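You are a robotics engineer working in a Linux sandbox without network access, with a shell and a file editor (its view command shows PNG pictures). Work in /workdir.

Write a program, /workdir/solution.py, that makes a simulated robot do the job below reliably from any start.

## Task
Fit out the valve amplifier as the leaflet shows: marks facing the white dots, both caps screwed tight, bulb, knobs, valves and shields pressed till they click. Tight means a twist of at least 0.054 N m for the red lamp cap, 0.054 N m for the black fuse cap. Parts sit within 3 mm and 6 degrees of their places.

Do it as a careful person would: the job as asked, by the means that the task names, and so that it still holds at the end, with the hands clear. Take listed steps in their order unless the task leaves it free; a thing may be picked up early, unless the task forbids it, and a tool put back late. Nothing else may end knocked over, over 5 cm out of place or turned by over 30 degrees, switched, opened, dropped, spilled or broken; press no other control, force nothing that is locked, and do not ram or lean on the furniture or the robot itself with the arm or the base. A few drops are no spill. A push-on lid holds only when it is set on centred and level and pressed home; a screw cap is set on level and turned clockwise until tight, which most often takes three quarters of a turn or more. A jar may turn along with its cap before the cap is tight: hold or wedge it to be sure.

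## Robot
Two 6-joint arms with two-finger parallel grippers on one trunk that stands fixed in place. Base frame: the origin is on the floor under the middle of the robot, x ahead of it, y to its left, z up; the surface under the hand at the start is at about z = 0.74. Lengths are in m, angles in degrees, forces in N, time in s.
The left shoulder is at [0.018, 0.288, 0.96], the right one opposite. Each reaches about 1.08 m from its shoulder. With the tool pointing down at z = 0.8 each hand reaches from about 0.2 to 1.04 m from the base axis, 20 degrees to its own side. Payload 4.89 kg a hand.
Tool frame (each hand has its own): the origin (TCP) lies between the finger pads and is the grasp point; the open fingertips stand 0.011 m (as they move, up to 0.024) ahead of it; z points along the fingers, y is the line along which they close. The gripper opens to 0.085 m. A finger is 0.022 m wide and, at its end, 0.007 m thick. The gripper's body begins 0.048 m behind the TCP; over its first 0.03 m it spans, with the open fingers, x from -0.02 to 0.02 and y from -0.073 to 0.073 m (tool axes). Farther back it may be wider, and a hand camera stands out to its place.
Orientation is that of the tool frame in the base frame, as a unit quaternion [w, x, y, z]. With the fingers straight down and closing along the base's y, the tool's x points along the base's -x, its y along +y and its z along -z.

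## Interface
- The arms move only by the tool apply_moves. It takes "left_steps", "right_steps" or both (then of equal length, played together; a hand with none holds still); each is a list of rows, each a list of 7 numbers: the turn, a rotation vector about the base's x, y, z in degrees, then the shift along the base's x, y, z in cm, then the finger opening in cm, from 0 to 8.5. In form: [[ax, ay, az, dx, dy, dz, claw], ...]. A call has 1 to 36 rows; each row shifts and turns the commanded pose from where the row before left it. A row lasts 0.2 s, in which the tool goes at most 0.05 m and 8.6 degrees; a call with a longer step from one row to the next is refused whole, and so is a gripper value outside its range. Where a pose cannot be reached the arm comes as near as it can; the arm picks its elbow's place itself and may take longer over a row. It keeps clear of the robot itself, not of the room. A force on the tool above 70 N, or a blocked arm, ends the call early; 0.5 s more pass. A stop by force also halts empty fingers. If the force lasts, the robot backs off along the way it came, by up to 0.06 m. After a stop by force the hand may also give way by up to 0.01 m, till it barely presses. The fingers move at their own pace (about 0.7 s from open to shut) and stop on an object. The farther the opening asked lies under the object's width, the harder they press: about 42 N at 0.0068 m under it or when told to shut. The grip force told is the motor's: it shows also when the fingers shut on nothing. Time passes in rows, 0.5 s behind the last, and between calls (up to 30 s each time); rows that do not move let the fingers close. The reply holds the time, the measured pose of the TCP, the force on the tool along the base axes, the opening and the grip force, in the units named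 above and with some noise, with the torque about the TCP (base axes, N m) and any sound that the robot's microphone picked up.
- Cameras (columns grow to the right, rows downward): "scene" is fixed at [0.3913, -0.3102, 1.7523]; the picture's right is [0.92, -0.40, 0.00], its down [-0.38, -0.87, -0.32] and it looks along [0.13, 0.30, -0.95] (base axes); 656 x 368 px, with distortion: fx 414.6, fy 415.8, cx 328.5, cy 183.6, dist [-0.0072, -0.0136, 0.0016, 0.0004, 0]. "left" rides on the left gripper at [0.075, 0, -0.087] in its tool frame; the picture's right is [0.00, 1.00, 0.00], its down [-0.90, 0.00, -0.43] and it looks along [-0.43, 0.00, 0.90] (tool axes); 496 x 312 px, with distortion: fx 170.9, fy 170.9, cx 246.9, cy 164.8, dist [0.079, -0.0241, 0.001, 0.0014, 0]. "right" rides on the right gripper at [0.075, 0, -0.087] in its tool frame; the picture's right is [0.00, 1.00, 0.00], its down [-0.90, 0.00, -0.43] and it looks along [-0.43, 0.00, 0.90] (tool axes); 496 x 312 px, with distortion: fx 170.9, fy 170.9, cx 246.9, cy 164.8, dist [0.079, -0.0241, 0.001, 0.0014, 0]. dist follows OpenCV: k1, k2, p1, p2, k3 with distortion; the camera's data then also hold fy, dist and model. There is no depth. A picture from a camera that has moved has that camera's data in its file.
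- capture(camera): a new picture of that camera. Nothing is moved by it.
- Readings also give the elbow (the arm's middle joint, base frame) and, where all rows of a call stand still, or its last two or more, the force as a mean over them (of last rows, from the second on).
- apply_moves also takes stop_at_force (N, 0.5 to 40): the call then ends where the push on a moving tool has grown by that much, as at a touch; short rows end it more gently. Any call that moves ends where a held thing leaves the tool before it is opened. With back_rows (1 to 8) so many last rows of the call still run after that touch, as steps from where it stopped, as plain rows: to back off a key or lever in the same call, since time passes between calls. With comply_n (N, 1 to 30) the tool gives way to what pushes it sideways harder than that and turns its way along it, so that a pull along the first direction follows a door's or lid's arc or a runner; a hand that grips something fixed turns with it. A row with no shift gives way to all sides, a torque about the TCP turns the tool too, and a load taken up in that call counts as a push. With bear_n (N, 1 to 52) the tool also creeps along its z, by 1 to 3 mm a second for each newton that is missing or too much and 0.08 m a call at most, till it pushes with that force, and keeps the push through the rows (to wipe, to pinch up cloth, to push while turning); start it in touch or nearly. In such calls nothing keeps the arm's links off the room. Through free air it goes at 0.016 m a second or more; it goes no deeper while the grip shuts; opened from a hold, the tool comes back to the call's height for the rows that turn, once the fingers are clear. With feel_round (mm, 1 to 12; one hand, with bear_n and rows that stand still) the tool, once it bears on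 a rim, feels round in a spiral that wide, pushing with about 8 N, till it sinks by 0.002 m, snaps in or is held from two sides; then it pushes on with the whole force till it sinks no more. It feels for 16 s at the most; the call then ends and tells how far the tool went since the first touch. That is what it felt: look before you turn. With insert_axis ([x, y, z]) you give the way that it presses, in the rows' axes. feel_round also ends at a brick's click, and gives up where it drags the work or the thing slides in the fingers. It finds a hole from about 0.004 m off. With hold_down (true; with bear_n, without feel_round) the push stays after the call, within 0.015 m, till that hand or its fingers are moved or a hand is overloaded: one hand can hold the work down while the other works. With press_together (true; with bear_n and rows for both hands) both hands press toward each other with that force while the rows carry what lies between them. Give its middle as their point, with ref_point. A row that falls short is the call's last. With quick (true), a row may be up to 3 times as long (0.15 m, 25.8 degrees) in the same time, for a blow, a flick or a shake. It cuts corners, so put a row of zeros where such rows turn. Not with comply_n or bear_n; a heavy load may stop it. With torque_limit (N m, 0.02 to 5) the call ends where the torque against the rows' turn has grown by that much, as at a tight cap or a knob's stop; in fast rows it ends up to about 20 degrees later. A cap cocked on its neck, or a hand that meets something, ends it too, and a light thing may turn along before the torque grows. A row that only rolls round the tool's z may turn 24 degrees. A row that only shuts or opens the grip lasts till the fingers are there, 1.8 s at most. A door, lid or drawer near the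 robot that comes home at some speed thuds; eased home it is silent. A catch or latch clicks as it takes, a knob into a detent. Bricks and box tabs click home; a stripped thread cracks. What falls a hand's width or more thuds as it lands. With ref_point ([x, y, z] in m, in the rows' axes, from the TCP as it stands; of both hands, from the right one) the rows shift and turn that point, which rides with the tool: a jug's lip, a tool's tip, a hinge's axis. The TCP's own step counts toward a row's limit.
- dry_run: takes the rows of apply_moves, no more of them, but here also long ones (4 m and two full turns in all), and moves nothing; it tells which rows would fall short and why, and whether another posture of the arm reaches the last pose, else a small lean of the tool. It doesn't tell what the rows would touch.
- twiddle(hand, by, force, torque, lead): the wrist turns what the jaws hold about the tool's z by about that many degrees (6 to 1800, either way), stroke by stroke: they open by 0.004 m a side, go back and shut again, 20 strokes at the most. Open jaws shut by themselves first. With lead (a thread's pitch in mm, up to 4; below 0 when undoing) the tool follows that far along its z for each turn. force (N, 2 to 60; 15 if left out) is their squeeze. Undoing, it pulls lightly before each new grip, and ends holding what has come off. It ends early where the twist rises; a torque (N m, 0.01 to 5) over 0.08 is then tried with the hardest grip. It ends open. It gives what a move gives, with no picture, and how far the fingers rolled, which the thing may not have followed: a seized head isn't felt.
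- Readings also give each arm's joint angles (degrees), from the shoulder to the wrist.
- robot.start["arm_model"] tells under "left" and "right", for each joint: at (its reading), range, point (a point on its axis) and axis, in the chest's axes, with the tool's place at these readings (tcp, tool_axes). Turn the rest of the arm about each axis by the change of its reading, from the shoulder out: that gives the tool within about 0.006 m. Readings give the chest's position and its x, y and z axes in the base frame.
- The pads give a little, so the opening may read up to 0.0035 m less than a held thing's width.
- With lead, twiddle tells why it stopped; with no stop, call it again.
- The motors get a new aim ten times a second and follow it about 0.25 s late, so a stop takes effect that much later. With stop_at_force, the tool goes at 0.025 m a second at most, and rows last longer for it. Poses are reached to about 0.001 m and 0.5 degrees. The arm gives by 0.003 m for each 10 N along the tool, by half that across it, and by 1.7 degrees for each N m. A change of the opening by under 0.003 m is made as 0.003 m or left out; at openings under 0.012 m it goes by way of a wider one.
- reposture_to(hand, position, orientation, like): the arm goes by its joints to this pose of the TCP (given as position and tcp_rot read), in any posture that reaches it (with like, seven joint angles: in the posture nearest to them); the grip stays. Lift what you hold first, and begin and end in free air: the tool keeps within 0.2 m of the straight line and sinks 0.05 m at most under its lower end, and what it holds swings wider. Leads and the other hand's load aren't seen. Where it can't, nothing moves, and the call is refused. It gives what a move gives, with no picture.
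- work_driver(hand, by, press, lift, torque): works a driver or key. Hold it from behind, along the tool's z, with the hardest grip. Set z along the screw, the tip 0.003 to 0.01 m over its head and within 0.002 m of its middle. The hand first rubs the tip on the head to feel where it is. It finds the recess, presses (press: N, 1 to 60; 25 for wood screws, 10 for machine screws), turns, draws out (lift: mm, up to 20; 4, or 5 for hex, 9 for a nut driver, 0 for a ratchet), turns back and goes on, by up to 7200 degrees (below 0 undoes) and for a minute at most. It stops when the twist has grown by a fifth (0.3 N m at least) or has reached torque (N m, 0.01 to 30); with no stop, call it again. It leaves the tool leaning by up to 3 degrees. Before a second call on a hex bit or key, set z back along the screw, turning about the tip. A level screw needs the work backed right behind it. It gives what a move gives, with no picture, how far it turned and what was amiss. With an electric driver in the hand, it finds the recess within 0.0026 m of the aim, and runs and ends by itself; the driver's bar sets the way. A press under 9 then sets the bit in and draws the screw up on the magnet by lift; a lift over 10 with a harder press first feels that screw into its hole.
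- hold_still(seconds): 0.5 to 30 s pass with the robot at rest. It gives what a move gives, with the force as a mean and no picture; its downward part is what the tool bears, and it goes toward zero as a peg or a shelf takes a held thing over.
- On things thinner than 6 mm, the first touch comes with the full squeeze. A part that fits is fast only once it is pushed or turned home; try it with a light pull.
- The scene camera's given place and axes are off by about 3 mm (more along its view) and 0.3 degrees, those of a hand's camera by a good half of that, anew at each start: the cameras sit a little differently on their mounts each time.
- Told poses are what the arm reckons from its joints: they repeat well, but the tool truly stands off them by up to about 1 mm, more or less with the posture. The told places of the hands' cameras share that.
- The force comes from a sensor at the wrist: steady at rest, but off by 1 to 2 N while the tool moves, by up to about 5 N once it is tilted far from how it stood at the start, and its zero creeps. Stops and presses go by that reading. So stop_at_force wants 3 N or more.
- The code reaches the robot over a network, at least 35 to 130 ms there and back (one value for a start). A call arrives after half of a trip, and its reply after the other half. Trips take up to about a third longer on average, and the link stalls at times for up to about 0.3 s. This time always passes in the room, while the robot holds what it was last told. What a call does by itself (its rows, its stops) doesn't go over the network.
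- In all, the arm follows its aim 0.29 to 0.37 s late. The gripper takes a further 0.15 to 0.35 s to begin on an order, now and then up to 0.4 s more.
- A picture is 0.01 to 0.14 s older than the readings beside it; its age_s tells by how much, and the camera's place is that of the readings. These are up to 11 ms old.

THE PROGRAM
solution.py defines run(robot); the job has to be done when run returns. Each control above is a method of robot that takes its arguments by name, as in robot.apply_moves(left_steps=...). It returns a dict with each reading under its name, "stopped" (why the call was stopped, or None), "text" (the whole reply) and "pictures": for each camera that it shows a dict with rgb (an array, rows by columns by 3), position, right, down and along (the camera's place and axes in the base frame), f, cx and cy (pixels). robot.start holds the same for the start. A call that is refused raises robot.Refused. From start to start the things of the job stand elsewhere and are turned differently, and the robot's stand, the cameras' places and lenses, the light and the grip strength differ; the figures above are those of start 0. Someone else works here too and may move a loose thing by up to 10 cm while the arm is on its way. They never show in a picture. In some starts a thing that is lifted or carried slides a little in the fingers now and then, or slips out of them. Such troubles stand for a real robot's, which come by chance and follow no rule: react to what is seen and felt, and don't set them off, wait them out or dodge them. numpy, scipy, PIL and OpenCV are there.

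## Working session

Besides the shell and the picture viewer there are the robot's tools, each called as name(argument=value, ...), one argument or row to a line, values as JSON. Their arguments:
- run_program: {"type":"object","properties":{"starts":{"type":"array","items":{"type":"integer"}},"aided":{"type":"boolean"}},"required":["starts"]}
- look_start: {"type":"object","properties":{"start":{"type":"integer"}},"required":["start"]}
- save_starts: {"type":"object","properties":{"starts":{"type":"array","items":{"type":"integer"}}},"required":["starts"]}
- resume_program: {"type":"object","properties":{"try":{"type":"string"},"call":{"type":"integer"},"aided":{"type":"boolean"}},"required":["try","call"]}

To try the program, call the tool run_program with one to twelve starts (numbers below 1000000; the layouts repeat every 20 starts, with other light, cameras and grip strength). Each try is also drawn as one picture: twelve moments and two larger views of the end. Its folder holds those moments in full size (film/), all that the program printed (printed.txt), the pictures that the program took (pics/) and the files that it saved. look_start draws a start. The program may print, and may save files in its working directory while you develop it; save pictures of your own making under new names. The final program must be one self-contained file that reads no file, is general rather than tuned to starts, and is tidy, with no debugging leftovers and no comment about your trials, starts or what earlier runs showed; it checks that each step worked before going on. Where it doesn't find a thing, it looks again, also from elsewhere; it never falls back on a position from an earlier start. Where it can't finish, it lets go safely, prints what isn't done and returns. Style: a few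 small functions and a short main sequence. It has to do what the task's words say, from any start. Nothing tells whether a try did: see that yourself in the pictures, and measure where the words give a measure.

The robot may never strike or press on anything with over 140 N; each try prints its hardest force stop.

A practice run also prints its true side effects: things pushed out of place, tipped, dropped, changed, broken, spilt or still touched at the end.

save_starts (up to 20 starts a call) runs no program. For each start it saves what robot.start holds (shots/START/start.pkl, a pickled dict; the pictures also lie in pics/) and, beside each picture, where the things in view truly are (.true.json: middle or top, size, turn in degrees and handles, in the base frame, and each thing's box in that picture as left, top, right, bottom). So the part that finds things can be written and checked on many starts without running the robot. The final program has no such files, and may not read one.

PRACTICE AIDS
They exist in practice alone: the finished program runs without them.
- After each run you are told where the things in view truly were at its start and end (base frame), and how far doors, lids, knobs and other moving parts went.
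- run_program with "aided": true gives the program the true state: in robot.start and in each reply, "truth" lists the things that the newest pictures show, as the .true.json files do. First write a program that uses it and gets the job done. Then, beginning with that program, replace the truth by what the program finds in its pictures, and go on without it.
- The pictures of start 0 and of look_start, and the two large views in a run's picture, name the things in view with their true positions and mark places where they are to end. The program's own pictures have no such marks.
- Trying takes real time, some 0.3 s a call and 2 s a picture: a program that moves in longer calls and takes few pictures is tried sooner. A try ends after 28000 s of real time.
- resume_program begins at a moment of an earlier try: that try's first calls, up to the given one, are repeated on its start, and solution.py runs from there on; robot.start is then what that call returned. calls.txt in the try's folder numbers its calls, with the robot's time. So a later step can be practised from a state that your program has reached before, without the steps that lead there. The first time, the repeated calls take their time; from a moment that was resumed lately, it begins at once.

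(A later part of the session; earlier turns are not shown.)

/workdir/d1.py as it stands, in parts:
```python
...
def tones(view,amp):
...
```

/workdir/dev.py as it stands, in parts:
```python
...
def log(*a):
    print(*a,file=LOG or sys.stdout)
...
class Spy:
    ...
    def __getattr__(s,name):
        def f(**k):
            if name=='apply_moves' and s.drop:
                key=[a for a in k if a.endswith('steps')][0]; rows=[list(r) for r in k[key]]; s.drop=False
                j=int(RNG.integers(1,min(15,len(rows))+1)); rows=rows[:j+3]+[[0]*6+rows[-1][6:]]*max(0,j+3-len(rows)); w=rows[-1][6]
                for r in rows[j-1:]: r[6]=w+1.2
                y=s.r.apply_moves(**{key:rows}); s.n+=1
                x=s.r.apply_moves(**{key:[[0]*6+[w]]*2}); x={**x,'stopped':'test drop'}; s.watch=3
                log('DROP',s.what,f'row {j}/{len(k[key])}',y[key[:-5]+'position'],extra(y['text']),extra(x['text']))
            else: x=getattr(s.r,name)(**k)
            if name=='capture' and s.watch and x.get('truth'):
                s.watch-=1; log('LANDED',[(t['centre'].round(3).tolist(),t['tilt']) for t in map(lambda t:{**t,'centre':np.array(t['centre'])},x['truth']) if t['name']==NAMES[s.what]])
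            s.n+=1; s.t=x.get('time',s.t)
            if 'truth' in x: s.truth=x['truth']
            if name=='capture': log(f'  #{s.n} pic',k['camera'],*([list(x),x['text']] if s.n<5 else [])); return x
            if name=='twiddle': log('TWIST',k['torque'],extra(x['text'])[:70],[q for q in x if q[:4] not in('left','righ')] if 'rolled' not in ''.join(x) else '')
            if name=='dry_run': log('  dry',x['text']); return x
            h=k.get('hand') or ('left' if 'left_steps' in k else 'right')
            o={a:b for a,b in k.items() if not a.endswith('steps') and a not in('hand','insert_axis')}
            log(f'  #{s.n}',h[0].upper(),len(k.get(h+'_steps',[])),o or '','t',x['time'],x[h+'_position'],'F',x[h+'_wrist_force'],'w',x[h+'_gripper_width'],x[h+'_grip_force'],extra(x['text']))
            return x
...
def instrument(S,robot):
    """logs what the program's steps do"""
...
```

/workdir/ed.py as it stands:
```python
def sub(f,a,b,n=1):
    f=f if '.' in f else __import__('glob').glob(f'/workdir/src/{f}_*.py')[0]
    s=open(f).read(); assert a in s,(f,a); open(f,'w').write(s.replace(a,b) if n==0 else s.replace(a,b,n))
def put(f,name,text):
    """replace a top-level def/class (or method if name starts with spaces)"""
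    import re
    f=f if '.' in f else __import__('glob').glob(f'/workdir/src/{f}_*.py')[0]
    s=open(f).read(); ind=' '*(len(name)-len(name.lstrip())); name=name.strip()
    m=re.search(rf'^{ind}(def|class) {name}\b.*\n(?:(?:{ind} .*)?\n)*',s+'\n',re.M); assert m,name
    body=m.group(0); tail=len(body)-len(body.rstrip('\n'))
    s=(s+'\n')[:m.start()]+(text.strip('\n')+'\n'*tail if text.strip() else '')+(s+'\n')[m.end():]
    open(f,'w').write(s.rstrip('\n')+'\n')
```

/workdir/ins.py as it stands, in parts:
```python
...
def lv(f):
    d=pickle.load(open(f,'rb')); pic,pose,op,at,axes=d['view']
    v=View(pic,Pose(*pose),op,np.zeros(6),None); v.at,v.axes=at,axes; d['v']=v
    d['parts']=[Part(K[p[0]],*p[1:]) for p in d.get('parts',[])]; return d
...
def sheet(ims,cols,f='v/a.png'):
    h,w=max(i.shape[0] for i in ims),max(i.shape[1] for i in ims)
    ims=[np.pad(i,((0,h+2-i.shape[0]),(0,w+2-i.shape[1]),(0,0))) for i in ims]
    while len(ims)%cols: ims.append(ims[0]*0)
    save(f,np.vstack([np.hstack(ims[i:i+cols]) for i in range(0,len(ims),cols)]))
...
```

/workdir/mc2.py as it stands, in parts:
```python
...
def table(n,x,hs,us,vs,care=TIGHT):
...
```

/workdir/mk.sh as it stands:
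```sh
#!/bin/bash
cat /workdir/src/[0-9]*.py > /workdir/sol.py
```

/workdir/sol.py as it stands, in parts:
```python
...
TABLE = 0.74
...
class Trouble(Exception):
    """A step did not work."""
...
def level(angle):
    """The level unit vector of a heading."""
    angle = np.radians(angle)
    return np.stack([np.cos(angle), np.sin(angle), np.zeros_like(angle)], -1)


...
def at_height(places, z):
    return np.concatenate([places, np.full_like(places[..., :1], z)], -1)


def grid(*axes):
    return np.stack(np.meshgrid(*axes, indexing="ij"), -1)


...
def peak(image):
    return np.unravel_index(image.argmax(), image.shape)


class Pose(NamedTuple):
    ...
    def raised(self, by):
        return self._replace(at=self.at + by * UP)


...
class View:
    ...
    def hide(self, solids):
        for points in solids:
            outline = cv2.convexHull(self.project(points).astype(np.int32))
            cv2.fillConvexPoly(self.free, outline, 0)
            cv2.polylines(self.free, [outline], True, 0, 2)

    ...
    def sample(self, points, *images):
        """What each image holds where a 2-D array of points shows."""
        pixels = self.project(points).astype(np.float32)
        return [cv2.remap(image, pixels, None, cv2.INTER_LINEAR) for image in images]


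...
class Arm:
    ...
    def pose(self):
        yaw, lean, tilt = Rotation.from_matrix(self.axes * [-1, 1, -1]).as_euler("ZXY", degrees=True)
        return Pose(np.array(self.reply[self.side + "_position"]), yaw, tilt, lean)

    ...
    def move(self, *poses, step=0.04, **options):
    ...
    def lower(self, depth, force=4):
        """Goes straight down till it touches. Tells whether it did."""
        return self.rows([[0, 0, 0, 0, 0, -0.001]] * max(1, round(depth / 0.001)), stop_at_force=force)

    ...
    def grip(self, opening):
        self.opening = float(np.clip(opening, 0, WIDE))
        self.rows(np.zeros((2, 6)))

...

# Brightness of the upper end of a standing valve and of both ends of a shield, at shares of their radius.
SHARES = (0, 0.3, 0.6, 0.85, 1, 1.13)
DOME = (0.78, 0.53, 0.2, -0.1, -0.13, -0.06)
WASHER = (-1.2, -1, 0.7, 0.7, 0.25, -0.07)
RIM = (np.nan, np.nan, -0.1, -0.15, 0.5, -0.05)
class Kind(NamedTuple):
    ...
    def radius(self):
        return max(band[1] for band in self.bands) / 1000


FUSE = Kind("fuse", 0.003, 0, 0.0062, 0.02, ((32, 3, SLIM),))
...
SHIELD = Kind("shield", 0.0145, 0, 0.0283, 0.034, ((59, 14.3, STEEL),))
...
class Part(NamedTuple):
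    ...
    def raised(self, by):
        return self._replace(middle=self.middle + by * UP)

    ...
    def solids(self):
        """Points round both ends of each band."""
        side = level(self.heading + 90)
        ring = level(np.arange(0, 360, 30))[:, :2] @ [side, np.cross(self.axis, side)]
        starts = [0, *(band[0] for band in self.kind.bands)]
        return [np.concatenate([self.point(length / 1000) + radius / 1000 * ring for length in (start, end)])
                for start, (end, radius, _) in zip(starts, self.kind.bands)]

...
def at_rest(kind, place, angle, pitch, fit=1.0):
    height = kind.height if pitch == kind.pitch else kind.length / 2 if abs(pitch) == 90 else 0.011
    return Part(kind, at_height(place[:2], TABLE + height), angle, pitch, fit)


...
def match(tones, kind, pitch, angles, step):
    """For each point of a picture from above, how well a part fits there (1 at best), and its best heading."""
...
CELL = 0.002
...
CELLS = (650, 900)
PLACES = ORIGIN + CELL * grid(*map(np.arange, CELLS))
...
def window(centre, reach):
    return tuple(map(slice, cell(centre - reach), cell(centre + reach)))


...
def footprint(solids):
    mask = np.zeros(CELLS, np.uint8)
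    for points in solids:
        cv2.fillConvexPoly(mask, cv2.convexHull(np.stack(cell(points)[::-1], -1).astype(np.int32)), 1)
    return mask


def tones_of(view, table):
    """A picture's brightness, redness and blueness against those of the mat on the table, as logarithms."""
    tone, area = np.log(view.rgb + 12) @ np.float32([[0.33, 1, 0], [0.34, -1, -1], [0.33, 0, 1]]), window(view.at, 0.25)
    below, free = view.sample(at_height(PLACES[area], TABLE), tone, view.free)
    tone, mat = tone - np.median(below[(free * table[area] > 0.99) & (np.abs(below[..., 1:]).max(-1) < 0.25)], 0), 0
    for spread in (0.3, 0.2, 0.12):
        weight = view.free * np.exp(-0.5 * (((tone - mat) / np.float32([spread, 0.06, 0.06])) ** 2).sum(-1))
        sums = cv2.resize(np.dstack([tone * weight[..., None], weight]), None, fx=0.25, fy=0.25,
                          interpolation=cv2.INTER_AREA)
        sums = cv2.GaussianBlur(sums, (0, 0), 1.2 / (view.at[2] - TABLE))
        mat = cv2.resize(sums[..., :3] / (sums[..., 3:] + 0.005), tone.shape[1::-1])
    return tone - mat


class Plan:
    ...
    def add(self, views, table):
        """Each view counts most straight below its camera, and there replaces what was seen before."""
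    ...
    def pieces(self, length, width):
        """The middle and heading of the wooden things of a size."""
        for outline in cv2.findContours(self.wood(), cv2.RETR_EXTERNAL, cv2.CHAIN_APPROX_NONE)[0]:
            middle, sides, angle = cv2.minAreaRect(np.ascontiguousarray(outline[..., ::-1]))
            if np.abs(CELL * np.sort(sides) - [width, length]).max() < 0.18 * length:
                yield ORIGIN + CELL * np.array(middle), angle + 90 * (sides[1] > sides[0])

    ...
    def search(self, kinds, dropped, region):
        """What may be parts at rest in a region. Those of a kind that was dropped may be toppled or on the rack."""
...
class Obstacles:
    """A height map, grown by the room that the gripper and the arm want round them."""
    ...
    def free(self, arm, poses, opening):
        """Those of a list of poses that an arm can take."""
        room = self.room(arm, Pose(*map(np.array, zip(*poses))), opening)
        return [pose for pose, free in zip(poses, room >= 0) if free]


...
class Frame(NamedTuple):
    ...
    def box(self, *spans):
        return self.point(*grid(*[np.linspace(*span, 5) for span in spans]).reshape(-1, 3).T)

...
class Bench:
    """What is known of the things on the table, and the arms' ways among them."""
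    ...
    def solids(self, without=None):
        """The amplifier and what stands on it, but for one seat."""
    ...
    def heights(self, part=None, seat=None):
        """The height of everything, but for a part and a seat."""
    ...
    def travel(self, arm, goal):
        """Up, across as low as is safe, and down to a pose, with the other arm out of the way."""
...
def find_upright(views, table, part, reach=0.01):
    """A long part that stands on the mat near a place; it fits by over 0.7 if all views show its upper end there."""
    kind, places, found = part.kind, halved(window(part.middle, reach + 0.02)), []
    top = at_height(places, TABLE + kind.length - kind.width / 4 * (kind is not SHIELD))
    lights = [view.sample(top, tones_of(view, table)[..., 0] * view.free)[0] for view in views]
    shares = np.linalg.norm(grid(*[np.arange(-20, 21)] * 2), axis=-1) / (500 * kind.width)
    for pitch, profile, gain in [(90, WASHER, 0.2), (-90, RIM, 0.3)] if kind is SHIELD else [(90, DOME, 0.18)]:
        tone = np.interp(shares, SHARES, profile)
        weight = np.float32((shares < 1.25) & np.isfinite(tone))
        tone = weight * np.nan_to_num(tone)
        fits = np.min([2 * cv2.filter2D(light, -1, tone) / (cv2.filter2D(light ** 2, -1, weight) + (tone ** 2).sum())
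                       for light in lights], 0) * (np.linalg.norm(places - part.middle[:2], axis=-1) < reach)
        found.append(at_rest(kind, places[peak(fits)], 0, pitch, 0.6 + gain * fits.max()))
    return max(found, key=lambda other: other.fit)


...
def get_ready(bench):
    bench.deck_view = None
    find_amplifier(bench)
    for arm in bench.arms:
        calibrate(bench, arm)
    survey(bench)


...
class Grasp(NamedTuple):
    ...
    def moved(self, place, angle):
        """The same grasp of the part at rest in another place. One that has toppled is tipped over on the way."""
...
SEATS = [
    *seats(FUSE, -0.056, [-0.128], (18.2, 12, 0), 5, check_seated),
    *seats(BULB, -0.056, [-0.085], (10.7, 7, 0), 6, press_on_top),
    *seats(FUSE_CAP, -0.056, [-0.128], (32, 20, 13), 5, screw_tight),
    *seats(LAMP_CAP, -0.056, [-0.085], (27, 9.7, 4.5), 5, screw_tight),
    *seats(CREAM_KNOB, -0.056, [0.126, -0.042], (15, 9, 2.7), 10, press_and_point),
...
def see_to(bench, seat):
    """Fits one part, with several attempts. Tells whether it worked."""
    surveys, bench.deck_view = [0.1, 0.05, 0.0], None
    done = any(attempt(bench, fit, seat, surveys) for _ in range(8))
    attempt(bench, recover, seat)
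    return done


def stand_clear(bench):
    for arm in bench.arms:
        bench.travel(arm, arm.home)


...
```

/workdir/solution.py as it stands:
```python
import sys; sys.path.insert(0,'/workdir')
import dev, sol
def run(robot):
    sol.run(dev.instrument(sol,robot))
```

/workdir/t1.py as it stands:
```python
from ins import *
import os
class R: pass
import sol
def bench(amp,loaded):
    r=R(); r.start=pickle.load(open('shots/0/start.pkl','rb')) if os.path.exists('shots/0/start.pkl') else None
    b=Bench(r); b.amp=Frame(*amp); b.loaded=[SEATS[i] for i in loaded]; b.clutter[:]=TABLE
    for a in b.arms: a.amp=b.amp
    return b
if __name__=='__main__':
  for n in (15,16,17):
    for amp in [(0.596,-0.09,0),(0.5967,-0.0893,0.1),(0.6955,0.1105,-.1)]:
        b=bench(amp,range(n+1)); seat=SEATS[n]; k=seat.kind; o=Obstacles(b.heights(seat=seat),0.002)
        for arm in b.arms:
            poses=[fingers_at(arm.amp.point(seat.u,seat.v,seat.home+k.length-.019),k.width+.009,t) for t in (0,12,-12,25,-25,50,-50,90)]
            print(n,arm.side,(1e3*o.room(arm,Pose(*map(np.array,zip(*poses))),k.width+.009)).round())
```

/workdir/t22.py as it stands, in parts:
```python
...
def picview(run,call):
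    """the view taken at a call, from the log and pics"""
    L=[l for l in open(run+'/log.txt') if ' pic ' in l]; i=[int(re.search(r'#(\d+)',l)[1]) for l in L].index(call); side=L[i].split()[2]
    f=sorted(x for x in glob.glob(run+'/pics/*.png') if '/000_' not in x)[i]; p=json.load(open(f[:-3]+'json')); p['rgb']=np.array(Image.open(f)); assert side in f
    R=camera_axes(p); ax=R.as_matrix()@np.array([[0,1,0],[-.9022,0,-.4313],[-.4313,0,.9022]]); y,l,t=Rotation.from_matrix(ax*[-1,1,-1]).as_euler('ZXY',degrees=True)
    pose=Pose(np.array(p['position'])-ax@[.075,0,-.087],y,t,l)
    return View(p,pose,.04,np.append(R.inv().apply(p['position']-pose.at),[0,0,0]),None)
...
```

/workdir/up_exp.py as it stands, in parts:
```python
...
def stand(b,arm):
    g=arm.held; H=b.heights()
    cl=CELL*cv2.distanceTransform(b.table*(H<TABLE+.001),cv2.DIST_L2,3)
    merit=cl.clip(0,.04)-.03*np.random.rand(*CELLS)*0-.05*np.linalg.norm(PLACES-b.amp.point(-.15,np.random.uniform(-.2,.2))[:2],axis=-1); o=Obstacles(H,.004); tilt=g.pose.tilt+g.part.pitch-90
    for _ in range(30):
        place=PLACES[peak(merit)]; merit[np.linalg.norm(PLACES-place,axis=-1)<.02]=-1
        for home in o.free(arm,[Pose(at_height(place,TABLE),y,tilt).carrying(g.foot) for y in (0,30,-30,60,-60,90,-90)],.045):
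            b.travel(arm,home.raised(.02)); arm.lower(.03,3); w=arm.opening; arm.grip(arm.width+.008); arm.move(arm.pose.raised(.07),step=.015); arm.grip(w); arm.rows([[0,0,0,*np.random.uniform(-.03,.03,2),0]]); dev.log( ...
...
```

```bash
cd /workdir && grep -c -E "^TIPS power valve bear38 \S+ $" runs/0[2-4]*_start*/log.txt | grep -v ':0'; f=$(grep -l -E "^TIPS power valve bear38 \S+ $" runs/0{2[1-9],3*,4*}_start*/log.txt | head -1); grep -v '^  #' $f | grep -m1 -B14 -A6 -E "^TIPS power valve bear38 \S+ $" | cut -c1-190; grep -A12 -m1 "PICK left rectifier" runs/046_start403/log.txt | cut -c1-170; grep -E "^  #67[01] " runs/046_start403/log.txt
```

```text
runs/028_start9/log.txt:8
INSPECT 38 power valve [0.673 0.18 ] h0 fit0.95 wood -> power valve [0.673 0.18 ] h0 fit0.95 wood
PICK left power valve [0.673 0.18 ] h0 fit0.95 wood yaw22 tilt0 open43.3
HELD power valve 33.5 [ 0.1 -0.  81.6]
SET power valve l in10.0 touch[ 0.3  4.9 17. ] touch[ 0.8  0.3 11.8] bear13[ 0.8 -0.7 11.5] feel13[-1.8  0.9  0.1]
STAYS 39 True [0.2 0.3 0.3 0.3 0.2 0.4 0.2 0.3]
STRIPE 40 hand0 None [(65.0, 0)]
STRIPE 41 hand60 None [(65.0, 0)]
STRIPE 42 hand119 None [(65.0, 0)]
STRIPE 43 hand-60 None [(65.0, 0)]
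STRIPE 44 hand-120 64.0 [(65.0, 0)]
STRIPE 45 hand0 179.6 [(-179.0, 0)]
TIPS power valve bear15 -19.2 
TIPS power valve bear22 -19.2 
TIPS power valve bear30 -19.3 
TIPS power valve bear38 -22.6 
SAYS Trouble: the power valve did not click call 420
STAYS 46 True [0.2 0.2 0.2 0.2 0.1 0.4 0.2 0.2]
STAYS 47 True [0.1 0.  0.  0.1 0.2 0.5 0.2 0.1]
STRIPE 48 hand0 -178.4 [(-179.0, 0)]
STRIPE 49 hand-0 176.8 [(179.0, 0)]
STRIPE 50 hand3 -179.9 [(-178.0, 0)]
PICK left rectifier [0.744 0.181] h73 fit0.91 yaw73 tilt38 open40.6
  #662 L 15  t 1637.0 [0.752, 0.204, 0.811] F [-0.9, -2.4, -1.0] w 0.0409 0.0 
  #663 L 1  t 1637.9 [0.752, 0.2038, 0.8111] F [-1.3, -2.4, -1.3] w 0.0409 0.0 
  #664 L 1  t 1638.8 [0.7511, 0.2033, 0.8109] F [-1.3, -2.3, -1.3] w 0.0409 0.0 
  #665 L 9 {'stop_at_force': 6} t 1641.3 [0.7509, 0.2034, 0.7689] F [-1.2, -2.2, -0.6] w 0.0409 0.1 
  #666 L 1  t 1642.2 [0.7517, 0.2037, 0.7667] F [-1.2, -2.6, -0.8] w 0.0409 0.1 
  #667 L 1  t 1643.1 [0.7517, 0.2037, 0.7657] F [-1.2, -2.3, -0.5] w 0.0409 0.1 
  #668 L 2  t 1645.2 [0.7518, 0.2037, 0.7658] F [-1.6, -2.2, 0.0] w 0.0329 19.6 
  #669 L 4  t 1646.7 [0.7513, 0.2035, 0.7962] F [-1.8, -2.3, -1.7] w 0.0329 20.2 
HELD rectifier 32.9 [49.9 -0.  50.9]
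  #670 L 32  t 1653.8 [0.6351, -0.162, 0.8973] F [0.1, -1.6, -0.2] w 0.0329 20.3 
  #671 L 4 {'stop_at_force': 6} t 1655.0 [0.6352, -0.1627, 0.8957] F [-1.6, -2.4, -0.6] w 0.0329 19.5 row3 FSTOP
SET rectifier l in10.0
  #670 L 32  t 1653.8 [0.6351, -0.162, 0.8973] F [0.1, -1.6, -0.2] w 0.0329 20.3 
  #671 L 4 {'stop_at_force': 6} t 1655.0 [0.6352, -0.1627, 0.8957] F [-1.6, -2.4, -0.6] w 0.0329 19.5 row3 FSTOP
```

```bash
cd /workdir && cat > aloft_exp.py <<'E'
import sys; sys.path.insert(0,'/workdir')
import dev, sol, numpy as np, pickle
from sol import *
from up_exp import stand
def on_rack(b,arm):
    g=arm.held; o=Obstacles(b.heights(),.002)
    for m,a in b.plan.pieces(.18,.1):
        for _ in range(60):
            laid=g.moved(m+np.random.uniform(-.05,.05)*level(a)[:2]+np.random.uniform(-.03,.03)*level(a+90)[:2],np.random.uniform(0,360))
            for home in o.free(arm,[laid.pose.raised(.025)],.045):
                b.travel(arm,home.raised(.02)); arm.lower(.035,3); w=arm.opening; arm.grip(arm.width+.008); arm.move(arm.pose.raised(.07),step=.015); arm.grip(w); dev.log('RACKED',g.part.kind.name,laid.part.middle); raise Trouble('test drop')
def run(robot):
    spy=dev.instrument(sol,robot); S=sol; b=Bench(spy); S.get_ready(b); si=S.set_in; done=set()
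    def set_in(b,arm,seat):
        n=SEATS.index(seat)
        if seat not in done:
            done.add(seat)
            if n==0: stand(b,arm)
            if n in (9,12,15): on_rack(b,arm)
        return si(b,arm,seat)
    S.set_in=set_in
    print([S.see_to(b,SEATS[n]) for n in (0,9,12,15)]); S.stand_clear(b)
E
cp aloft_exp.py solution.py
```

```text
(no output)
```

run_program(
  starts=[4,8,17],
  aided=true,
)

```text
start 4: the program ran to its end; ended at 1305 s after 523 calls; force stops 0; side effects: none; picture: runs/047_start4/film.png
truly, at the start (base frame, m): mains fuse middle [0.841, -0.315, 0.761], turned -65.0 degrees; small valve middle [0.756, 0.329, 0.75], turned 173.0 degrees; valve shield middle [0.555, -0.06, 0.755], turned -101.0 degrees; small valve middle [0.721, 0.349, 0.75], turned -116.0 degrees; valve shield middle [0.61, -0.239, 0.755], turned 155.0 degrees; small valve middle [0.79, 0.266, 0.75], turned 108.0 degrees; valve shield middle [0.83, -0.054, 0.755], turned -86.0 degrees; power valve middle [0.472, 0.015, 0.755], turned -59.0 degrees; power valve middle [0.525, 0.267, 0.756], turned -107.0 degrees; rectifier valve middle [0.504, 0.17, 0.756], turned -84.0 degrees; cream amplifier knob middle [0.508, -0.275, 0.749], turned 157.0 degrees; black amplifier knob middle [0.556, 0.028, 0.749], turned -29.0 degrees; black amplifier knob middle [0.849, 0.061, 0.749], turned -177.0 degrees; black amplifier knob middle [0.491, -0.18, 0.749], turned 137.0 degrees; cream amplifier knob middle [0.768, -0.261, 0.749], turned -123.0 degrees; pilot bulb middle [0.605, -0.335, 0.745], turned -38.0 degrees
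truly, at the end (base frame, m): mains fuse middle [0.486, -0.09, 0.743], turned -103.0 degrees; valve shield middle [0.666, 0.211, 0.773], turned 72.0 degrees; small valve middle [0.721, 0.349, 0.75], turned -116.0 degrees; valve shield middle [0.61, -0.239, 0.755], turned 155.0 degrees; small valve middle [0.609, 0.184, 0.769], turned -11.0 degrees; valve shield middle [0.696, 0.084, 0.82], turned 162.0 degrees; power valve middle [0.472, 0.015, 0.755], turned -59.0 degrees; power valve middle [0.525, 0.267, 0.756], turned -106.0 degrees; rectifier valve middle [0.697, -0.164, 0.839], turned -89.0 degrees; cream amplifier knob middle [0.508, -0.275, 0.749], turned 157.0 degrees; black amplifier knob middle [0.556, 0.028, 0.749], turned -29.0 degrees; black amplifier knob middle [0.849, 0.061, 0.749], turned -177.0 degrees; black amplifier knob middle [0.491, -0.18, 0.749], turned 137.0 degrees; cream amplifier knob middle [0.768, -0.261, 0.749], turned -123.0 degrees; pilot bulb middle [0.605, -0.335, 0.745], turned -38.0 degrees; red lamp cap middle [0.847, -0.112, 0.75], turned 79.0 degrees
Trouble: no fuse could be picked up
[False, True, True, True]

start 8: the program ran to its end; ended at 1503 s after 594 calls; force stops 0; side effects: valve shield3 on the floor; picture: runs/047_start8/film.png
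truly, at the start (base frame, m): mains fuse middle [0.679, -0.178, 0.761], turned -92.0 degrees; small valve middle [0.439, 0.329, 0.75], turned 146.0 degrees; valve shield middle [0.491, 0.095, 0.755], turned 174.0 degrees; small valve middle [0.776, 0.379, 0.75], turned 55.0 degrees; valve shield middle [0.6, -0.125, 0.755], turned -175.0 degrees; small valve middle [0.542, 0.444, 0.75], turned 155.0 degrees; valve shield middle [0.734, -0.102, 0.755], turned -10.0 degrees; power valve middle [0.465, 0.383, 0.756], turned 130.0 degrees; power valve middle [0.711, 0.466, 0.756], turned 142.0 degrees; rectifier valve middle [0.481, 0.222, 0.756], turned 6.0 degrees; cream amplifier knob middle [0.543, -0.127, 0.749], turned -133.0 degrees; black amplifier knob middle [0.514, 0.161, 0.749], turned 122.0 degrees; black amplifier knob middle [0.459, -0.04, 0.749], turned 95.0 degrees; black amplifier knob middle [0.773, 0.101, 0.749], turned 76.0 degrees; cream amplifier knob middle [0.464, -0.086, 0.749], turned -163.0 degrees; pilot bulb middle [0.77, -0.007, 0.745], turned 39.0 degrees
truly, at the end (base frame, m): mains fuse middle [0.493, -0.016, 0.743], turned 170.0 degrees; small valve middle [0.555, 0.35, 0.769], turned 175.0 degrees; valve shield middle [0.646, 0.234, 0.82], turned 165.0 degrees; valve shield middle [0.6, -0.125, 0.755], turned -175.0 degrees; small valve middle [0.542, 0.444, 0.75], turned 155.0 degrees; power valve middle [0.457, 0.394, 0.756], turned 126.0 degrees; power valve middle [0.711, 0.466, 0.756], turned 142.0 degrees; rectifier valve middle [0.646, -0.014, 0.839], turned -89.0 degrees; cream amplifier knob middle [0.543, -0.127, 0.749], turned -133.0 degrees; black amplifier knob middle [0.514, 0.161, 0.749], turned 122.0 degrees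; black amplifier knob middle [0.459, -0.04, 0.749], turned 95.0 degrees; black amplifier knob middle [0.773, 0.101, 0.749], turned 76.0 degrees; cream amplifier knob middle [0.464, -0.086, 0.749], turned -163.0 degrees; pilot bulb middle [0.77, -0.007, 0.745], turned 39.0 degrees; red lamp cap middle [0.458, -0.162, 0.75], turned -163.0 degrees; black fuse cap middle [0.533, -0.199, 0.749], turned -116.0 degrees
truly, parts that move: brown flat box right lid wing turns from 90 (shut) to 0 (open) degrees: 0 at the start, 0 to 0 on the way, 0 at the end
Trouble: no fuse could be picked up
  return _methods._mean(a, axis=axis, dtype=dtype,
  ret = um.true_divide(
/workdir/sol.py:545: RuntimeWarning: invalid value encountered in multiply
  self.tones[area] += (tone - self.tones[area]) * (weight / self.weights[area])[..., None]
  return _methods._mean(a, axis=axis, dtype=dtype,
  ret = um.true_divide(
/workdir/sol.py:545: RuntimeWarning: invalid value encountered in subtract
  self.tones[area] += (tone - self.tones[area]) * (weight / self.weights[area])[..., None]
/workdir/sol.py:545: RuntimeWarning: invalid value encountered in multiply
  self.tones[area] += (tone - self.tones[area]) * (weight / self.weights[area])[..., None]
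[False, True, True, True]

start 17: the program ran to its end; ended at 1422 s after 537 calls; force stops 0; side effects: none; picture: runs/047_start17/film.png
truly, at the start (base frame, m): mains fuse middle [0.629, -0.145, 0.761], turned -85.0 degrees; valve shield middle [0.436, -0.057, 0.755], turned 60.0 degrees; small valve middle [0.719, 0.126, 0.75], turned 91.0 degrees; valve shield middle [0.38, -0.221, 0.755], turned -147.0 degrees; small valve middle [0.555, 0.366, 0.751], turned 83.0 degrees; valve shield middle [0.535, -0.201, 0.755], turned 127.0 degrees; power valve middle [0.696, 0.364, 0.755], turned 104.0 degrees; power valve middle [0.747, 0.403, 0.756], turned -172.0 degrees; rectifier valve middle [0.44, 0.268, 0.756], turned 43.0 degrees; cream amplifier knob middle [0.737, -0.059, 0.749], turned -113.0 degrees; black amplifier knob middle [0.442, 0.114, 0.749], turned 29.0 degrees; black amplifier knob middle [0.376, -0.143, 0.749], turned 73.0 degrees; black amplifier knob middle [0.447, 0.328, 0.749], turned 30.0 degrees; cream amplifier knob middle [0.424, -0.146, 0.749], turned 2.0 degrees; pilot bulb middle [0.512, -0.117, 0.745], turned -87.0 degrees; red lamp cap middle [0.701, -0.205, 0.75], turned -66.0 degrees
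truly, at the end (base frame, m): mains fuse middle [0.446, -0.008, 0.743], turned -180.0 degrees; small valve middle [0.664, 0.281, 0.769], turned -93.0 degrees; valve shield middle [0.596, 0.184, 0.82], turned 169.0 degrees; small valve middle [0.719, 0.126, 0.75], turned 91.0 degrees; valve shield middle [0.38, -0.221, 0.755], turned -147.0 degrees; valve shield middle [0.59, 0.339, 0.773], turned 116.0 degrees; power valve middle [0.697, 0.361, 0.756], turned -135.0 degrees; power valve middle [0.747, 0.407, 0.756], turned 107.0 degrees; rectifier valve middle [0.596, -0.064, 0.839], turned -89.0 degrees; cream amplifier knob middle [0.737, -0.059, 0.749], turned -113.0 degrees; black amplifier knob middle [0.442, 0.114, 0.749], turned 29.0 degrees; black amplifier knob middle [0.376, -0.143, 0.749], turned 73.0 degrees; black amplifier knob middle [0.447, 0.328, 0.749], turned 30.0 degrees; cream amplifier knob middle [0.424, -0.146, 0.749], turned 2.0 degrees; pilot bulb middle [0.512, -0.117, 0.745], turned -87.0 degrees; red lamp cap middle [0.701, -0.205, 0.75], turned -66.0 degrees
Trouble: no fuse could be picked up
Trouble: the fingers did not find the rectifier
[False, True, True, True]
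```

```bash
cd /workdir && for s in 4 8 17; do echo == $s; grep -v '^  #' runs/047_start$s/log.txt | grep -v -E "STAYS|LANDED|wood -> $|CAL|HELD|STRIPE|^SET \w+ ?\w* [lr] in[0-9.]*$|test drop" | cut -c1-140 | uniq | awk '/^FIT/{n=0} {n++} n<14||/^DONE|^FAILED/'; done
```

```text
== 4
INSPECT 2 fuse [ 0.842 -0.315] h0 fit0.65 wood -> fuse [ 0.841 -0.315] h0 fit0.94 wood err[ 0.3 -0.1] yaw-65.0
SURVEY 18 weak: []
FIT 0 fuse call 54 t 139.2
PICK right fuse [ 0.841 -0.315] h0 fit0.94 wood yaw22 tilt0 open21.2
STOOD fuse [ 0.506 -0.094]
INSPECT 4 fuse [ 0.509 -0.099] h0 fit1.00 -> 
SURVEY 17 weak: []
INSPECT 12 bulb [ 0.602 -0.333] h247 fit0.60 -> bulb [ 0.605 -0.334] h-139 fit0.93 err[0.1 0.7] yaw-38.0
SURVEY 17 weak: []
SAYS Trouble: no fuse could be picked up call 186
SAYS Trouble: no fuse could be picked up call 190
SAYS Trouble: no fuse could be picked up call 194
SAYS Trouble: no fuse could be picked up call 198
SAYS Trouble: no fuse could be picked up call 202
SAYS Trouble: no fuse could be picked up call 206
FAILED fuse
FIT 9 small valve call 212 t 520.2
INSPECT 22 small valve [0.791 0.263] h107 fit0.87 -> small valve [0.791 0.266] h107 fit0.88 err[ 0.8 -0.2] yaw108.0
PICK left small valve [0.791 0.266] h107 fit0.88 yaw107 tilt45 open34.8
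RACKED small valve [0.5834 0.1918 0.7504]
INSPECT 23 small valve [0.58  0.175] h0 fit1.00 -> 
INSPECT 25 small valve [0.759 0.327] h173 fit0.83 -> small valve [0.756 0.329] h173 fit0.82 err[0.5 0. ] yaw173.0
PICK left small valve [0.756 0.329] h173 fit0.82 yaw173 tilt0 open34.8
LAY small valve
INSPECT 26 small valve [ 0.524 -0.122] h180 fit1.00 -> small valve [ 0.523 -0.123] h-179 fit0.87 err[-0.6  0.4] yaw-90.0
PICK left small valve [ 0.523 -0.123] h-179 fit0.87 yaw-179 tilt45 open34.8
SET small valve l in4.3 touch[-0.2  3.8  9. ]T(1,4,7,2) touch[ 0.9 -0.1  5.7]T(1,0,6,2) bear17[ 0.9 -0.1  5. ]T(1,0,6,4) feel17[-2.  -0.2 -1
DONE small valve
FIT 12 shield call 288 t 719.0
INSPECT 28 shield [ 0.555 -0.059] h155 fit0.92 -> shield [ 0.556 -0.06 ] h157 fit0.90 err[ 1.5 -0.4] yaw-101.0
PICK right shield [ 0.556 -0.06 ] h157 fit0.90 yaw157 tilt45 open42.6
RACKED shield [0.6591 0.1943 0.7545]
INSPECT 29 shield [0.639 0.203] h0 fit1.00 -> 
INSPECT 31 shield [ 0.828 -0.053] h171 fit0.93 -> shield [ 0.829 -0.052] h171 fit0.90 err[-1.1  1.9] yaw-86.0
PICK right shield [ 0.829 -0.052] h171 fit0.90 yaw171 tilt0 open42.6
LAY shield
INSPECT 32 shield [ 0.542 -0.044] h180 fit1.00 -> shield [ 0.544 -0.045] h-179 fit0.91 err[ 0.9 -0.1] yaw-90.0
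PICK right shield [ 0.544 -0.045] h-179 fit0.91 yaw-179 tilt38 open42.6
SET shield r in4.5 touch[ 0.2  0.2 52.6]T(-0,0,54,180)
SAYS Trouble: the shield is the wrong way round call 353
LAY shield
DONE shield
FIT 15 rectifier call 406 t 1009.6
INSPECT 37 rectifier [0.504 0.171] h93 fit0.89 -> rectifier [0.505 0.169] h95 fit0.91 err[ 1.  -0.7] yaw-84.0
PICK left rectifier [0.505 0.169] h95 fit0.91 yaw275 tilt0 open46.6
LAY rectifier
INSPECT 38 rectifier [0.782 0.176] h45 fit1.00 -> rectifier [0.78  0.176] h45 fit0.92 err[-0.6 -1.1] yaw136.0
PICK left rectifier [0.78  0.176] h45 fit0.92 yaw45 tilt45 open46.6
RACKED rectifier [0.5822 0.198  0.7564]
INSPECT 39 rectifier [0.563 0.181] h0 fit1.00 -> 
INSPECT 41 rectifier [0.556 0.233] h227 fit0.73 -> 
INSPECT 42 rectifier [0.59 0.26] h45 fit0.73 -> 
INSPECT 43 rectifier [0.548 0.215] h227 fit0.75 -> 
INSPECT 44 rectifier [0.557 0.227] h227 fit0.73 -> rectifier [0.555 0.224] h-133 fit0.72 err[-0.1  2.3] yaw139.0
PICK left rectifier [0.555 0.224] h-133 fit0.72 yaw-133 tilt0 open46.6
DONE rectifier
== 8
INSPECT 1 cream knob [ 0.541 -0.126] h351 fit0.68 -> cream knob [ 0.543 -0.126] h-43 fit0.88 err[0.2 1.3] yaw-133.0 markerr 0
INSPECT 2 fuse [ 0.68  -0.179] h0 fit0.65 wood -> fuse [ 0.68  -0.178] h0 fit0.94 wood err[ 0.9 -0. ] yaw-92.0
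SURVEY 18 weak: []
FIT 0 fuse call 54 t 139.8
PICK right fuse [ 0.68  -0.178] h0 fit0.94 wood yaw22 tilt0 open21.2
STOOD fuse [0.496 0.002]
INSPECT 4 fuse [0.502 0.007] h0 fit1.00 -> 
SURVEY 17 weak: ['power valve [0.712 0.467] h325 fit0.71']
SURVEY 17 weak: []
SAYS Trouble: no fuse could be picked up call 184
SAYS Trouble: no fuse could be picked up call 188
SAYS Trouble: no fuse could be picked up call 192
SAYS Trouble: no fuse could be picked up call 196
SAYS Trouble: no fuse could be picked up call 200
SAYS Trouble: no fuse could be picked up call 204
SAYS Trouble: no fuse could be picked up call 208
FAILED fuse
FIT 9 small valve call 210 t 541.8
INSPECT 21 small valve [0.439 0.33 ] h145 fit0.87 -> small valve [0.439 0.33 ] h143 fit0.84 err[0.1 1. ] yaw146.0
PICK left small valve [0.439 0.33 ] h143 fit0.84 yaw143 tilt0 open34.8
LAY small valve
INSPECT 22 small valve [0.502 0.012] h180 fit1.00 -> small valve [0.501 0.009] h179 fit0.85 err[ 0.4 -0.2] yaw-91.0
PICK left small valve [0.501 0.009] h179 fit0.85 yaw179 tilt0 open34.8
LAY small valve
INSPECT 23 small valve [0.468 0.294] h90 fit1.00 -> small valve [0.466 0.294] h91 fit0.87 err[0.3 0.8] yaw-180.0
PICK left small valve [0.466 0.294] h91 fit0.87 yaw91 tilt45 open34.8
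RACKED small valve [0.5915 0.3449 0.7504]
INSPECT 24 small valve [0.591 0.327] h0 fit1.00 -> 
INSPECT 26 small valve [0.777 0.377] h51 fit0.82 -> small valve [0.777 0.379] h53 fit0.86 err[ 0.5 -0.3] yaw55.0
PICK left small valve [0.777 0.379] h53 fit0.86 yaw53 tilt0 open34.8
DONE small valve
FIT 12 shield call 328 t 831.7
INSPECT 29 shield [ 0.733 -0.102] h67 fit0.94 -> shield [ 0.733 -0.101] h67 fit0.88 err[-1.1  0.8] yaw-10.0
PICK right shield [ 0.733 -0.101] h67 fit0.88 yaw67 tilt0 open42.6
LAY shield
INSPECT 30 shield [ 0.75  -0.104] h-135 fit1.00 -> shield [ 0.748 -0.105] h-137 fit0.87 err[-2.2 -0.2] yaw135.0
PICK right shield [ 0.748 -0.105] h-137 fit0.87 yaw-137 tilt38 open42.6
RACKED shield [0.5834 0.3693 0.7545]
INSPECT 31 shield [0.592 0.352] h0 fit1.00 -> 
INSPECT 33 shield [0.489 0.095] h71 fit0.93 -> shield [0.49  0.097] h71 fit0.89 err[-1.2  1.7] yaw174.0
PICK left shield [0.49  0.097] h71 fit0.89 yaw71 tilt0 open42.6
LAY shield
INSPECT 34 shield [0.486 0.094] h180 fit1.00 -> shield [0.486 0.097] h179 fit0.90 err[-0.1  0.2] yaw90.0
PICK left shield [0.486 0.097] h179 fit0.90 yaw179 tilt38 open42.6
DONE shield
FIT 15 rectifier call 447 t 1148.6
INSPECT 39 rectifier [0.479 0.222] h185 fit0.95 -> rectifier [0.482 0.222] h-175 fit0.93 err[0.6 0.4] yaw6.0
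PICK left rectifier [0.482 0.222] h-175 fit0.93 yaw-175 tilt0 open46.6
LAY rectifier
INSPECT 40 rectifier [0.486 0.094] h135 fit1.00 -> rectifier [0.485 0.093] h133 fit0.93 err[-0.2  0.2] yaw45.0
PICK left rectifier [0.485 0.093] h133 fit0.93 yaw133 tilt45 open46.6
RACKED rectifier [0.6627 0.3552 0.7564]
INSPECT 41 rectifier [0.686 0.367] h0 fit1.00 -> 
INSPECT 48 small valve [0.554 0.347] h263 fit0.61 -> small valve [0.555 0.35 ] h-97 fit0.61 err[-0.2 -0.2] yaw175.0
SURVEY 15 weak: ['small valve [0.555 0.35 ] h263 fit0.61']
INSPECT 49 rectifier [0.667 0.343] h41 fit0.80 -> rectifier [0.659 0.347] h39 fit0.82 err[-3.5 -1.5] yaw-48.0
PICK left rectifier [0.659 0.347] h39 fit0.82 yaw39 tilt0 open46.6
LAY rectifier
DONE rectifier
== 17
INSPECT 1 power valve [0.698 0.364] h183 fit0.68 -> power valve [0.698 0.363] h-175 fit0.73 err[ 1.6 -1. ] yaw104.0
INSPECT 3 fuse [ 0.629 -0.145] h0 fit0.65 wood -> fuse [ 0.63  -0.145] h0 fit0.94 wood err[ 0.8 -0.1] yaw-85.0
SURVEY 18 weak: []
FIT 0 fuse call 58 t 159.2
PICK right fuse [ 0.63  -0.145] h0 fit0.94 wood yaw22 tilt0 open21.2
STOOD fuse [0.446 0.014]
INSPECT 5 fuse [0.441 0.013] h0 fit1.00 -> 
INSPECT 7 power valve [0.697 0.364] h183 fit0.69 -> power valve [0.697 0.363] h-177 fit0.73 err[ 1.2 -0.9] yaw104.0
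SURVEY 17 weak: []
INSPECT 10 power valve [0.701 0.365] h179 fit0.69 -> power valve [0.697 0.363] h-177 fit0.73 err[ 0.9 -1.1] yaw104.0
SURVEY 17 weak: []
SAYS Trouble: no fuse could be picked up call 199
SAYS Trouble: no fuse could be picked up call 203
SAYS Trouble: no fuse could be picked up call 207
SAYS Trouble: no fuse could be picked up call 211
SAYS Trouble: no fuse could be picked up call 215
FAILED fuse
FIT 9 small valve call 225 t 605.0
INSPECT 22 small valve [0.762 0.317] h325 fit0.83 -> small valve [0.764 0.317] h-35 fit0.87 err[0.1 1.4] yaw-37.0
PICK left small valve [0.764 0.317] h-35 fit0.87 yaw-35 tilt0 open34.8
LAY small valve
INSPECT 23 small valve [0.44  0.036] h180 fit1.00 -> small valve [0.439 0.042] h-179 fit0.88 err[-1.   0.4] yaw90.0
PICK left small valve [0.439 0.042] h-179 fit0.88 yaw-179 tilt38 open34.8
RACKED small valve [0.6655 0.2988 0.7504]
INSPECT 24 small valve [0.649 0.301] h0 fit1.00 -> 
INSPECT 26 small valve [0.555 0.365] h349 fit0.83 -> small valve [0.555 0.365] h-7 fit0.84 err[ 0.1 -1. ] yaw83.0
PICK left small valve [0.555 0.365] h-7 fit0.84 yaw83 tilt0 open67.0
LAY small valve
INSPECT 27 small valve [0.44  0.036] h135 fit1.00 -> small valve [0.438 0.034] h135 fit0.87 err[0.1 0.2] yaw-135.0
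PICK left small valve [0.438 0.034] h135 fit0.87 yaw135 tilt38 open34.8
DONE small valve
FIT 12 shield call 318 t 847.9
INSPECT 29 shield [ 0.536 -0.203] h27 fit0.89 -> shield [ 0.536 -0.2  ] h23 fit0.89 err[1.1 1.1] yaw127.0
PICK right shield [ 0.536 -0.2  ] h23 fit0.89 yaw23 tilt45 open42.6
RACKED shield [0.6042 0.3071 0.7545]
INSPECT 30 shield [0.583 0.299] h0 fit1.00 -> 
INSPECT 32 shield [ 0.377 -0.218] h109 fit0.84 -> shield [ 0.381 -0.219] h109 fit0.83 err[0.5 1.8] yaw-147.0
INSPECT 33 shield [ 0.436 -0.056] h139 fit0.94 -> shield [ 0.437 -0.058] h137 fit0.88 err[ 1.  -0.5] yaw60.0
PICK right shield [ 0.437 -0.058] h137 fit0.88 yaw137 tilt45 open36.6
SET shield r in4.5 touch[ 0.9 -0.2  1.9]T(-0,0,3,0) bear6[ 0.7  0.1 -0.1]T(-0,0,1,0)
TIPS shield touch 0.1 
TIPS shield bear15 -0.1 
TIPS shield bear22 -1.2 *
DONE shield
FIT 15 rectifier call 382 t 1012.5
INSPECT 35 rectifier [0.44  0.267] h223 fit0.92 -> rectifier [0.44  0.268] h-137 fit0.92 err[0.5 0.1] yaw43.0
PICK left rectifier [0.44  0.268] h-137 fit0.92 yaw-137 tilt45 open46.6
RACKED rectifier [0.6593 0.3206 0.7564]
INSPECT 36 rectifier [0.679 0.338] h0 fit1.00 -> 
INSPECT 38 power valve [0.699 0.362] h185 fit0.69 -> power valve [0.698 0.362] h-177 fit0.71 err[1.4 1.4] yaw-136.0
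SURVEY 15 weak: []
INSPECT 40 rectifier [0.666 0.318] h11 fit0.79 -> 
INSPECT 41 shield [0.596 0.339] h27 fit0.81 -> shield [0.594 0.343] h25 fit0.82 err[3.9 4.3] yaw115.0
INSPECT 42 rectifier [0.664 0.326] h27 fit0.79 -> 
INSPECT 43 rectifier [0.606 0.307] h197 fit0.71 -> rectifier [0.616 0.312] h-165 fit0.73
PICK left rectifier [0.616 0.312] h-165 fit0.73 yaw15 tilt0 open46.6
INSPECT 44 rectifier [0.616 0.312] h-165 fit0.73 -> 
DONE rectifier
```

```bash
cd /workdir; cat > t28.py <<'E'
from t1 import *
ims=[]
for r,n,c in ((4,4,(.486,-.09)),(8,4,(.493,-.016)),(17,5,(.446,-.008))):
    d=lv(f'runs/047_start{r}/insp_{n:03d}.pkl'); v=d['v']; b=bench(d['amp'],d['loaded']); v.hide(b.solids()); c=np.array(c)
    b.plan.add([v],footprint([b.amp.box((-0.22, 0.2), (-0.32, 0.4), (0, 0))]))
    im=v.sample(at_height(c+grid(*[np.linspace(.03,-.03,300)]*2),TABLE+.003),v.rgb)[0]; ims.append((im*110/np.median(im)).clip(0,255))
    A=window(c,.03); T=b.plan.tones[A]
    for k,g in ((0,200),(3,600)): ims.append(cv2.resize((110+g*T[::-1,::-1,[k]*3]).clip(0,255),(300,300),interpolation=cv2.INTER_NEAREST))
    f=b.plan.search([FUSE],[FUSE],np.uint8(np.linalg.norm(PLACES-c,axis=-1)<.05))
    fits,h=match(b.plan.tones[A],FUSE,0,np.arange(0,180,6),CELL); print(r,fits.max(),PLACES[A][peak(fits)],h[peak(fits)],f[:1])
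sheet(ims,3)
E
python t28.py; grep -v '^  #' runs/047_start8/log.txt | grep -A14 "RACKED rectifier" | cut -c1-150
```

```text
4 0.3536415 [ 0.494 -0.094] 6 []
8 0.39984912 [ 0.494 -0.01 ] 90 []
17 0.4494901 [0.436 0.016] 0 []
RACKED rectifier [0.6627 0.3552 0.7564]
SAYS Trouble: test drop call 484
INSPECT 41 rectifier [0.686 0.367] h0 fit1.00 -> 
STAYS 42 True [0.2 0.1 0.1 0.1 0.2 0.9 0.2 0.2]
INSPECT 43 small valve [ 0.521 -0.435] h0 fit0.65 wood -> 
INSPECT 44 small valve [ 0.521 -0.495] h0 fit0.65 wood -> 
INSPECT 45 small valve [ 0.521 -0.555] h0 fit0.65 wood -> 
INSPECT 46 small valve [0.56 0.37] h0 fit0.65 wood -> 
INSPECT 47 small valve [0.62 0.37] h0 fit0.65 wood -> 
INSPECT 48 small valve [0.554 0.347] h263 fit0.61 -> small valve [0.555 0.35 ] h-97 fit0.61 err[-0.2 -0.2] yaw175.0
SURVEY 15 weak: ['small valve [0.555 0.35 ] h263 fit0.61']
INSPECT 49 rectifier [0.667 0.343] h41 fit0.80 -> rectifier [0.659 0.347] h39 fit0.82 err[-3.5 -1.5] yaw-48.0
PICK left rectifier [0.659 0.347] h39 fit0.82 yaw39 tilt0 open46.6
HELD rectifier 31.9 [46.3 -0.   7.9]
LAY rectifier
```

View /workdir/v/a.png

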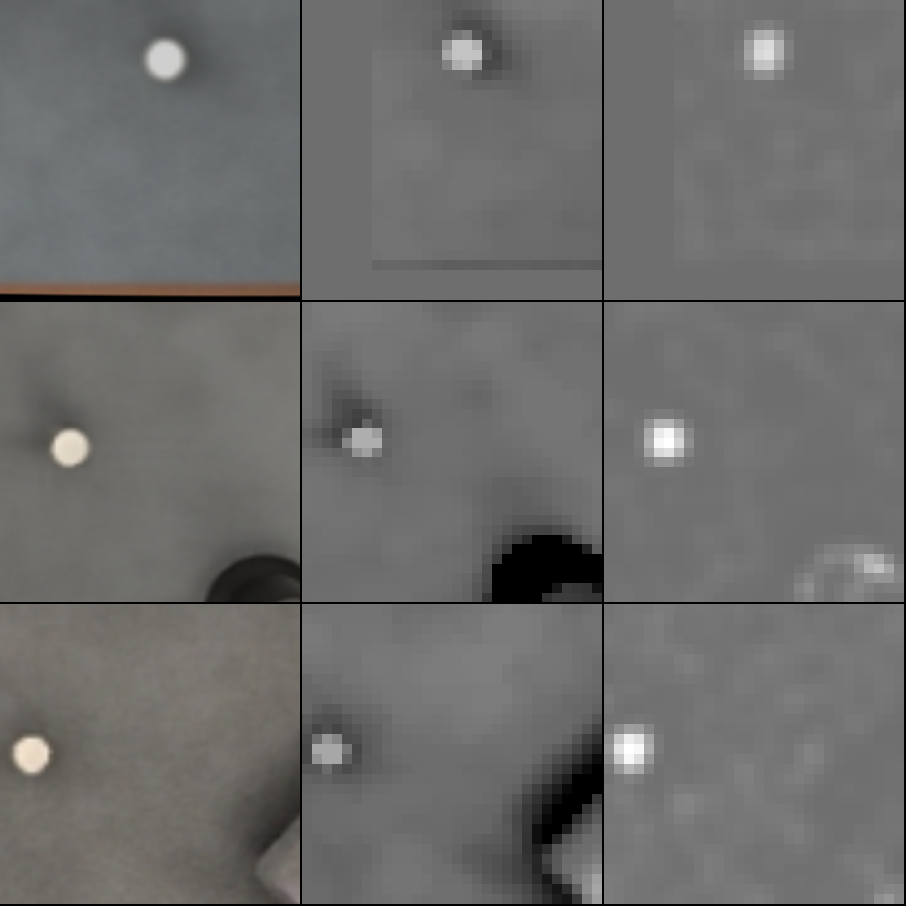

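```bash
cd /workdir && python - <<'E'
from ed import *
sub('2','''# Brightness of the upper end of a standing valve and of both ends of a shield, at shares of their radius.''','''# Brightness of the upper end of a standing valve or fuse and of both ends of a shield, at shares of their radius.''')
sub('2','WASHER = (','FLAT = (0.75, 0.75, 0.7, 0.5, 0.3, 0.1)\nWASHER = (')
sub('4','''    for pitch, profile, gain in [(90, WASHER, 0.2), (-90, RIM, 0.3)] if kind is SHIELD else [(90, DOME, 0.18)]:
''','''    ends = {SHIELD: [(90, WASHER, 0.2), (-90, RIM, 0.3)], FUSE: [(90, FLAT, 0.18)]}.get(kind, [(90, DOME, 0.18)])
    for pitch, profile, gain in ends:
''')
sub('3','''    below, free = view.sample(at_height(PLACES[area], TABLE), tone, view.free)
    tone, mat = tone - np.median(below[(free * table[area] > 0.99) & (np.abs(below[..., 1:]).max(-1) < 0.25)], 0), 0
''','''    below, free = view.sample(at_height(PLACES[area], TABLE), tone, view.free)
    grey = below[(free * table[area] > 0.99) & (np.abs(below[..., 1:]).max(-1) < 0.25)]
    tone, mat = tone - np.median(grey if len(grey) else tone.reshape(-1, 3), 0), 0
''')
E
./mk.sh; cat > t29.py <<'E'
from t22 import *
for r in (4,8,17):
    run=f'runs/047_start{r}'; txt=open(run+'/log.txt').read()
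    m=re.search(r'STOOD fuse \[(.*)\]',txt); place=np.array(m[1].split(),float); calls=[int(x) for x in re.findall(r'#(\d+) pic',txt[m.end():])[1:4]]
    V=[picview(run,c) for c in calls]; p=at_rest(FUSE,place,0,0); print(place,[v.at.round(3).tolist() for v in V])
    T=np.ones(CELLS)
    for vs,reach in ((V[:2],.09),(V[:2],.01),(V[2:],.01)):
        q=find_upright(vs,T,p,reach); print('  ',round((q.fit-.6)/.18,2),q.middle)
    for d in ((.0,.11),(0,-.11),(.08,.06)):
        q=find_upright(V[:2],T,at_rest(FUSE,place+d,0,0),.07); print('     false',round((q.fit-.6)/.18,2),q.middle)
E
python t29.py
```

```text
[ 0.506 -0.094] [[0.507, -0.065, 0.991], [0.508, -0.135, 0.991], [0.508, -0.1, 0.911]]
   0.94 [ 0.5045 -0.0955  0.756 ]
   0.94 [ 0.5045 -0.0955  0.756 ]
   0.95 [ 0.5045 -0.0955  0.756 ]
     false 0.89 [ 0.5305 -0.0485  0.756 ]
     false 0.9 [ 0.5025 -0.2645  0.756 ]
     false 0.93 [ 0.6275 -0.0335  0.756 ]
[0.496 0.002] [[0.502, 0.042, 0.99], [0.504, -0.028, 0.991], [0.502, 0.007, 0.91]]
   0.9 [ 0.4655 -0.0765  0.756 ]
   0.45 [4.955e-01 5.000e-04 7.560e-01]
   0.96 [ 4.935e-01 -5.000e-04  7.560e-01]
     false 0.88 [0.4825 0.0685 0.756 ]
     false 0.9 [ 0.5425 -0.1165  0.756 ]
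     false 0.83 [0.5965 0.0295 0.756 ]
[0.446 0.014] [[0.441, 0.048, 0.99], [0.442, -0.02, 0.991], [0.441, 0.013, 0.912]]
   0.94 [0.4435 0.0145 0.756 ]
   0.94 [0.4435 0.0145 0.756 ]
   0.93 [0.4435 0.0165 0.756 ]
     false 0.32 [0.4385 0.1135 0.756 ]
     false 0.91 [ 0.4285 -0.1355  0.756 ]
     false 0.92 [0.5245 0.1245 0.756 ]
```

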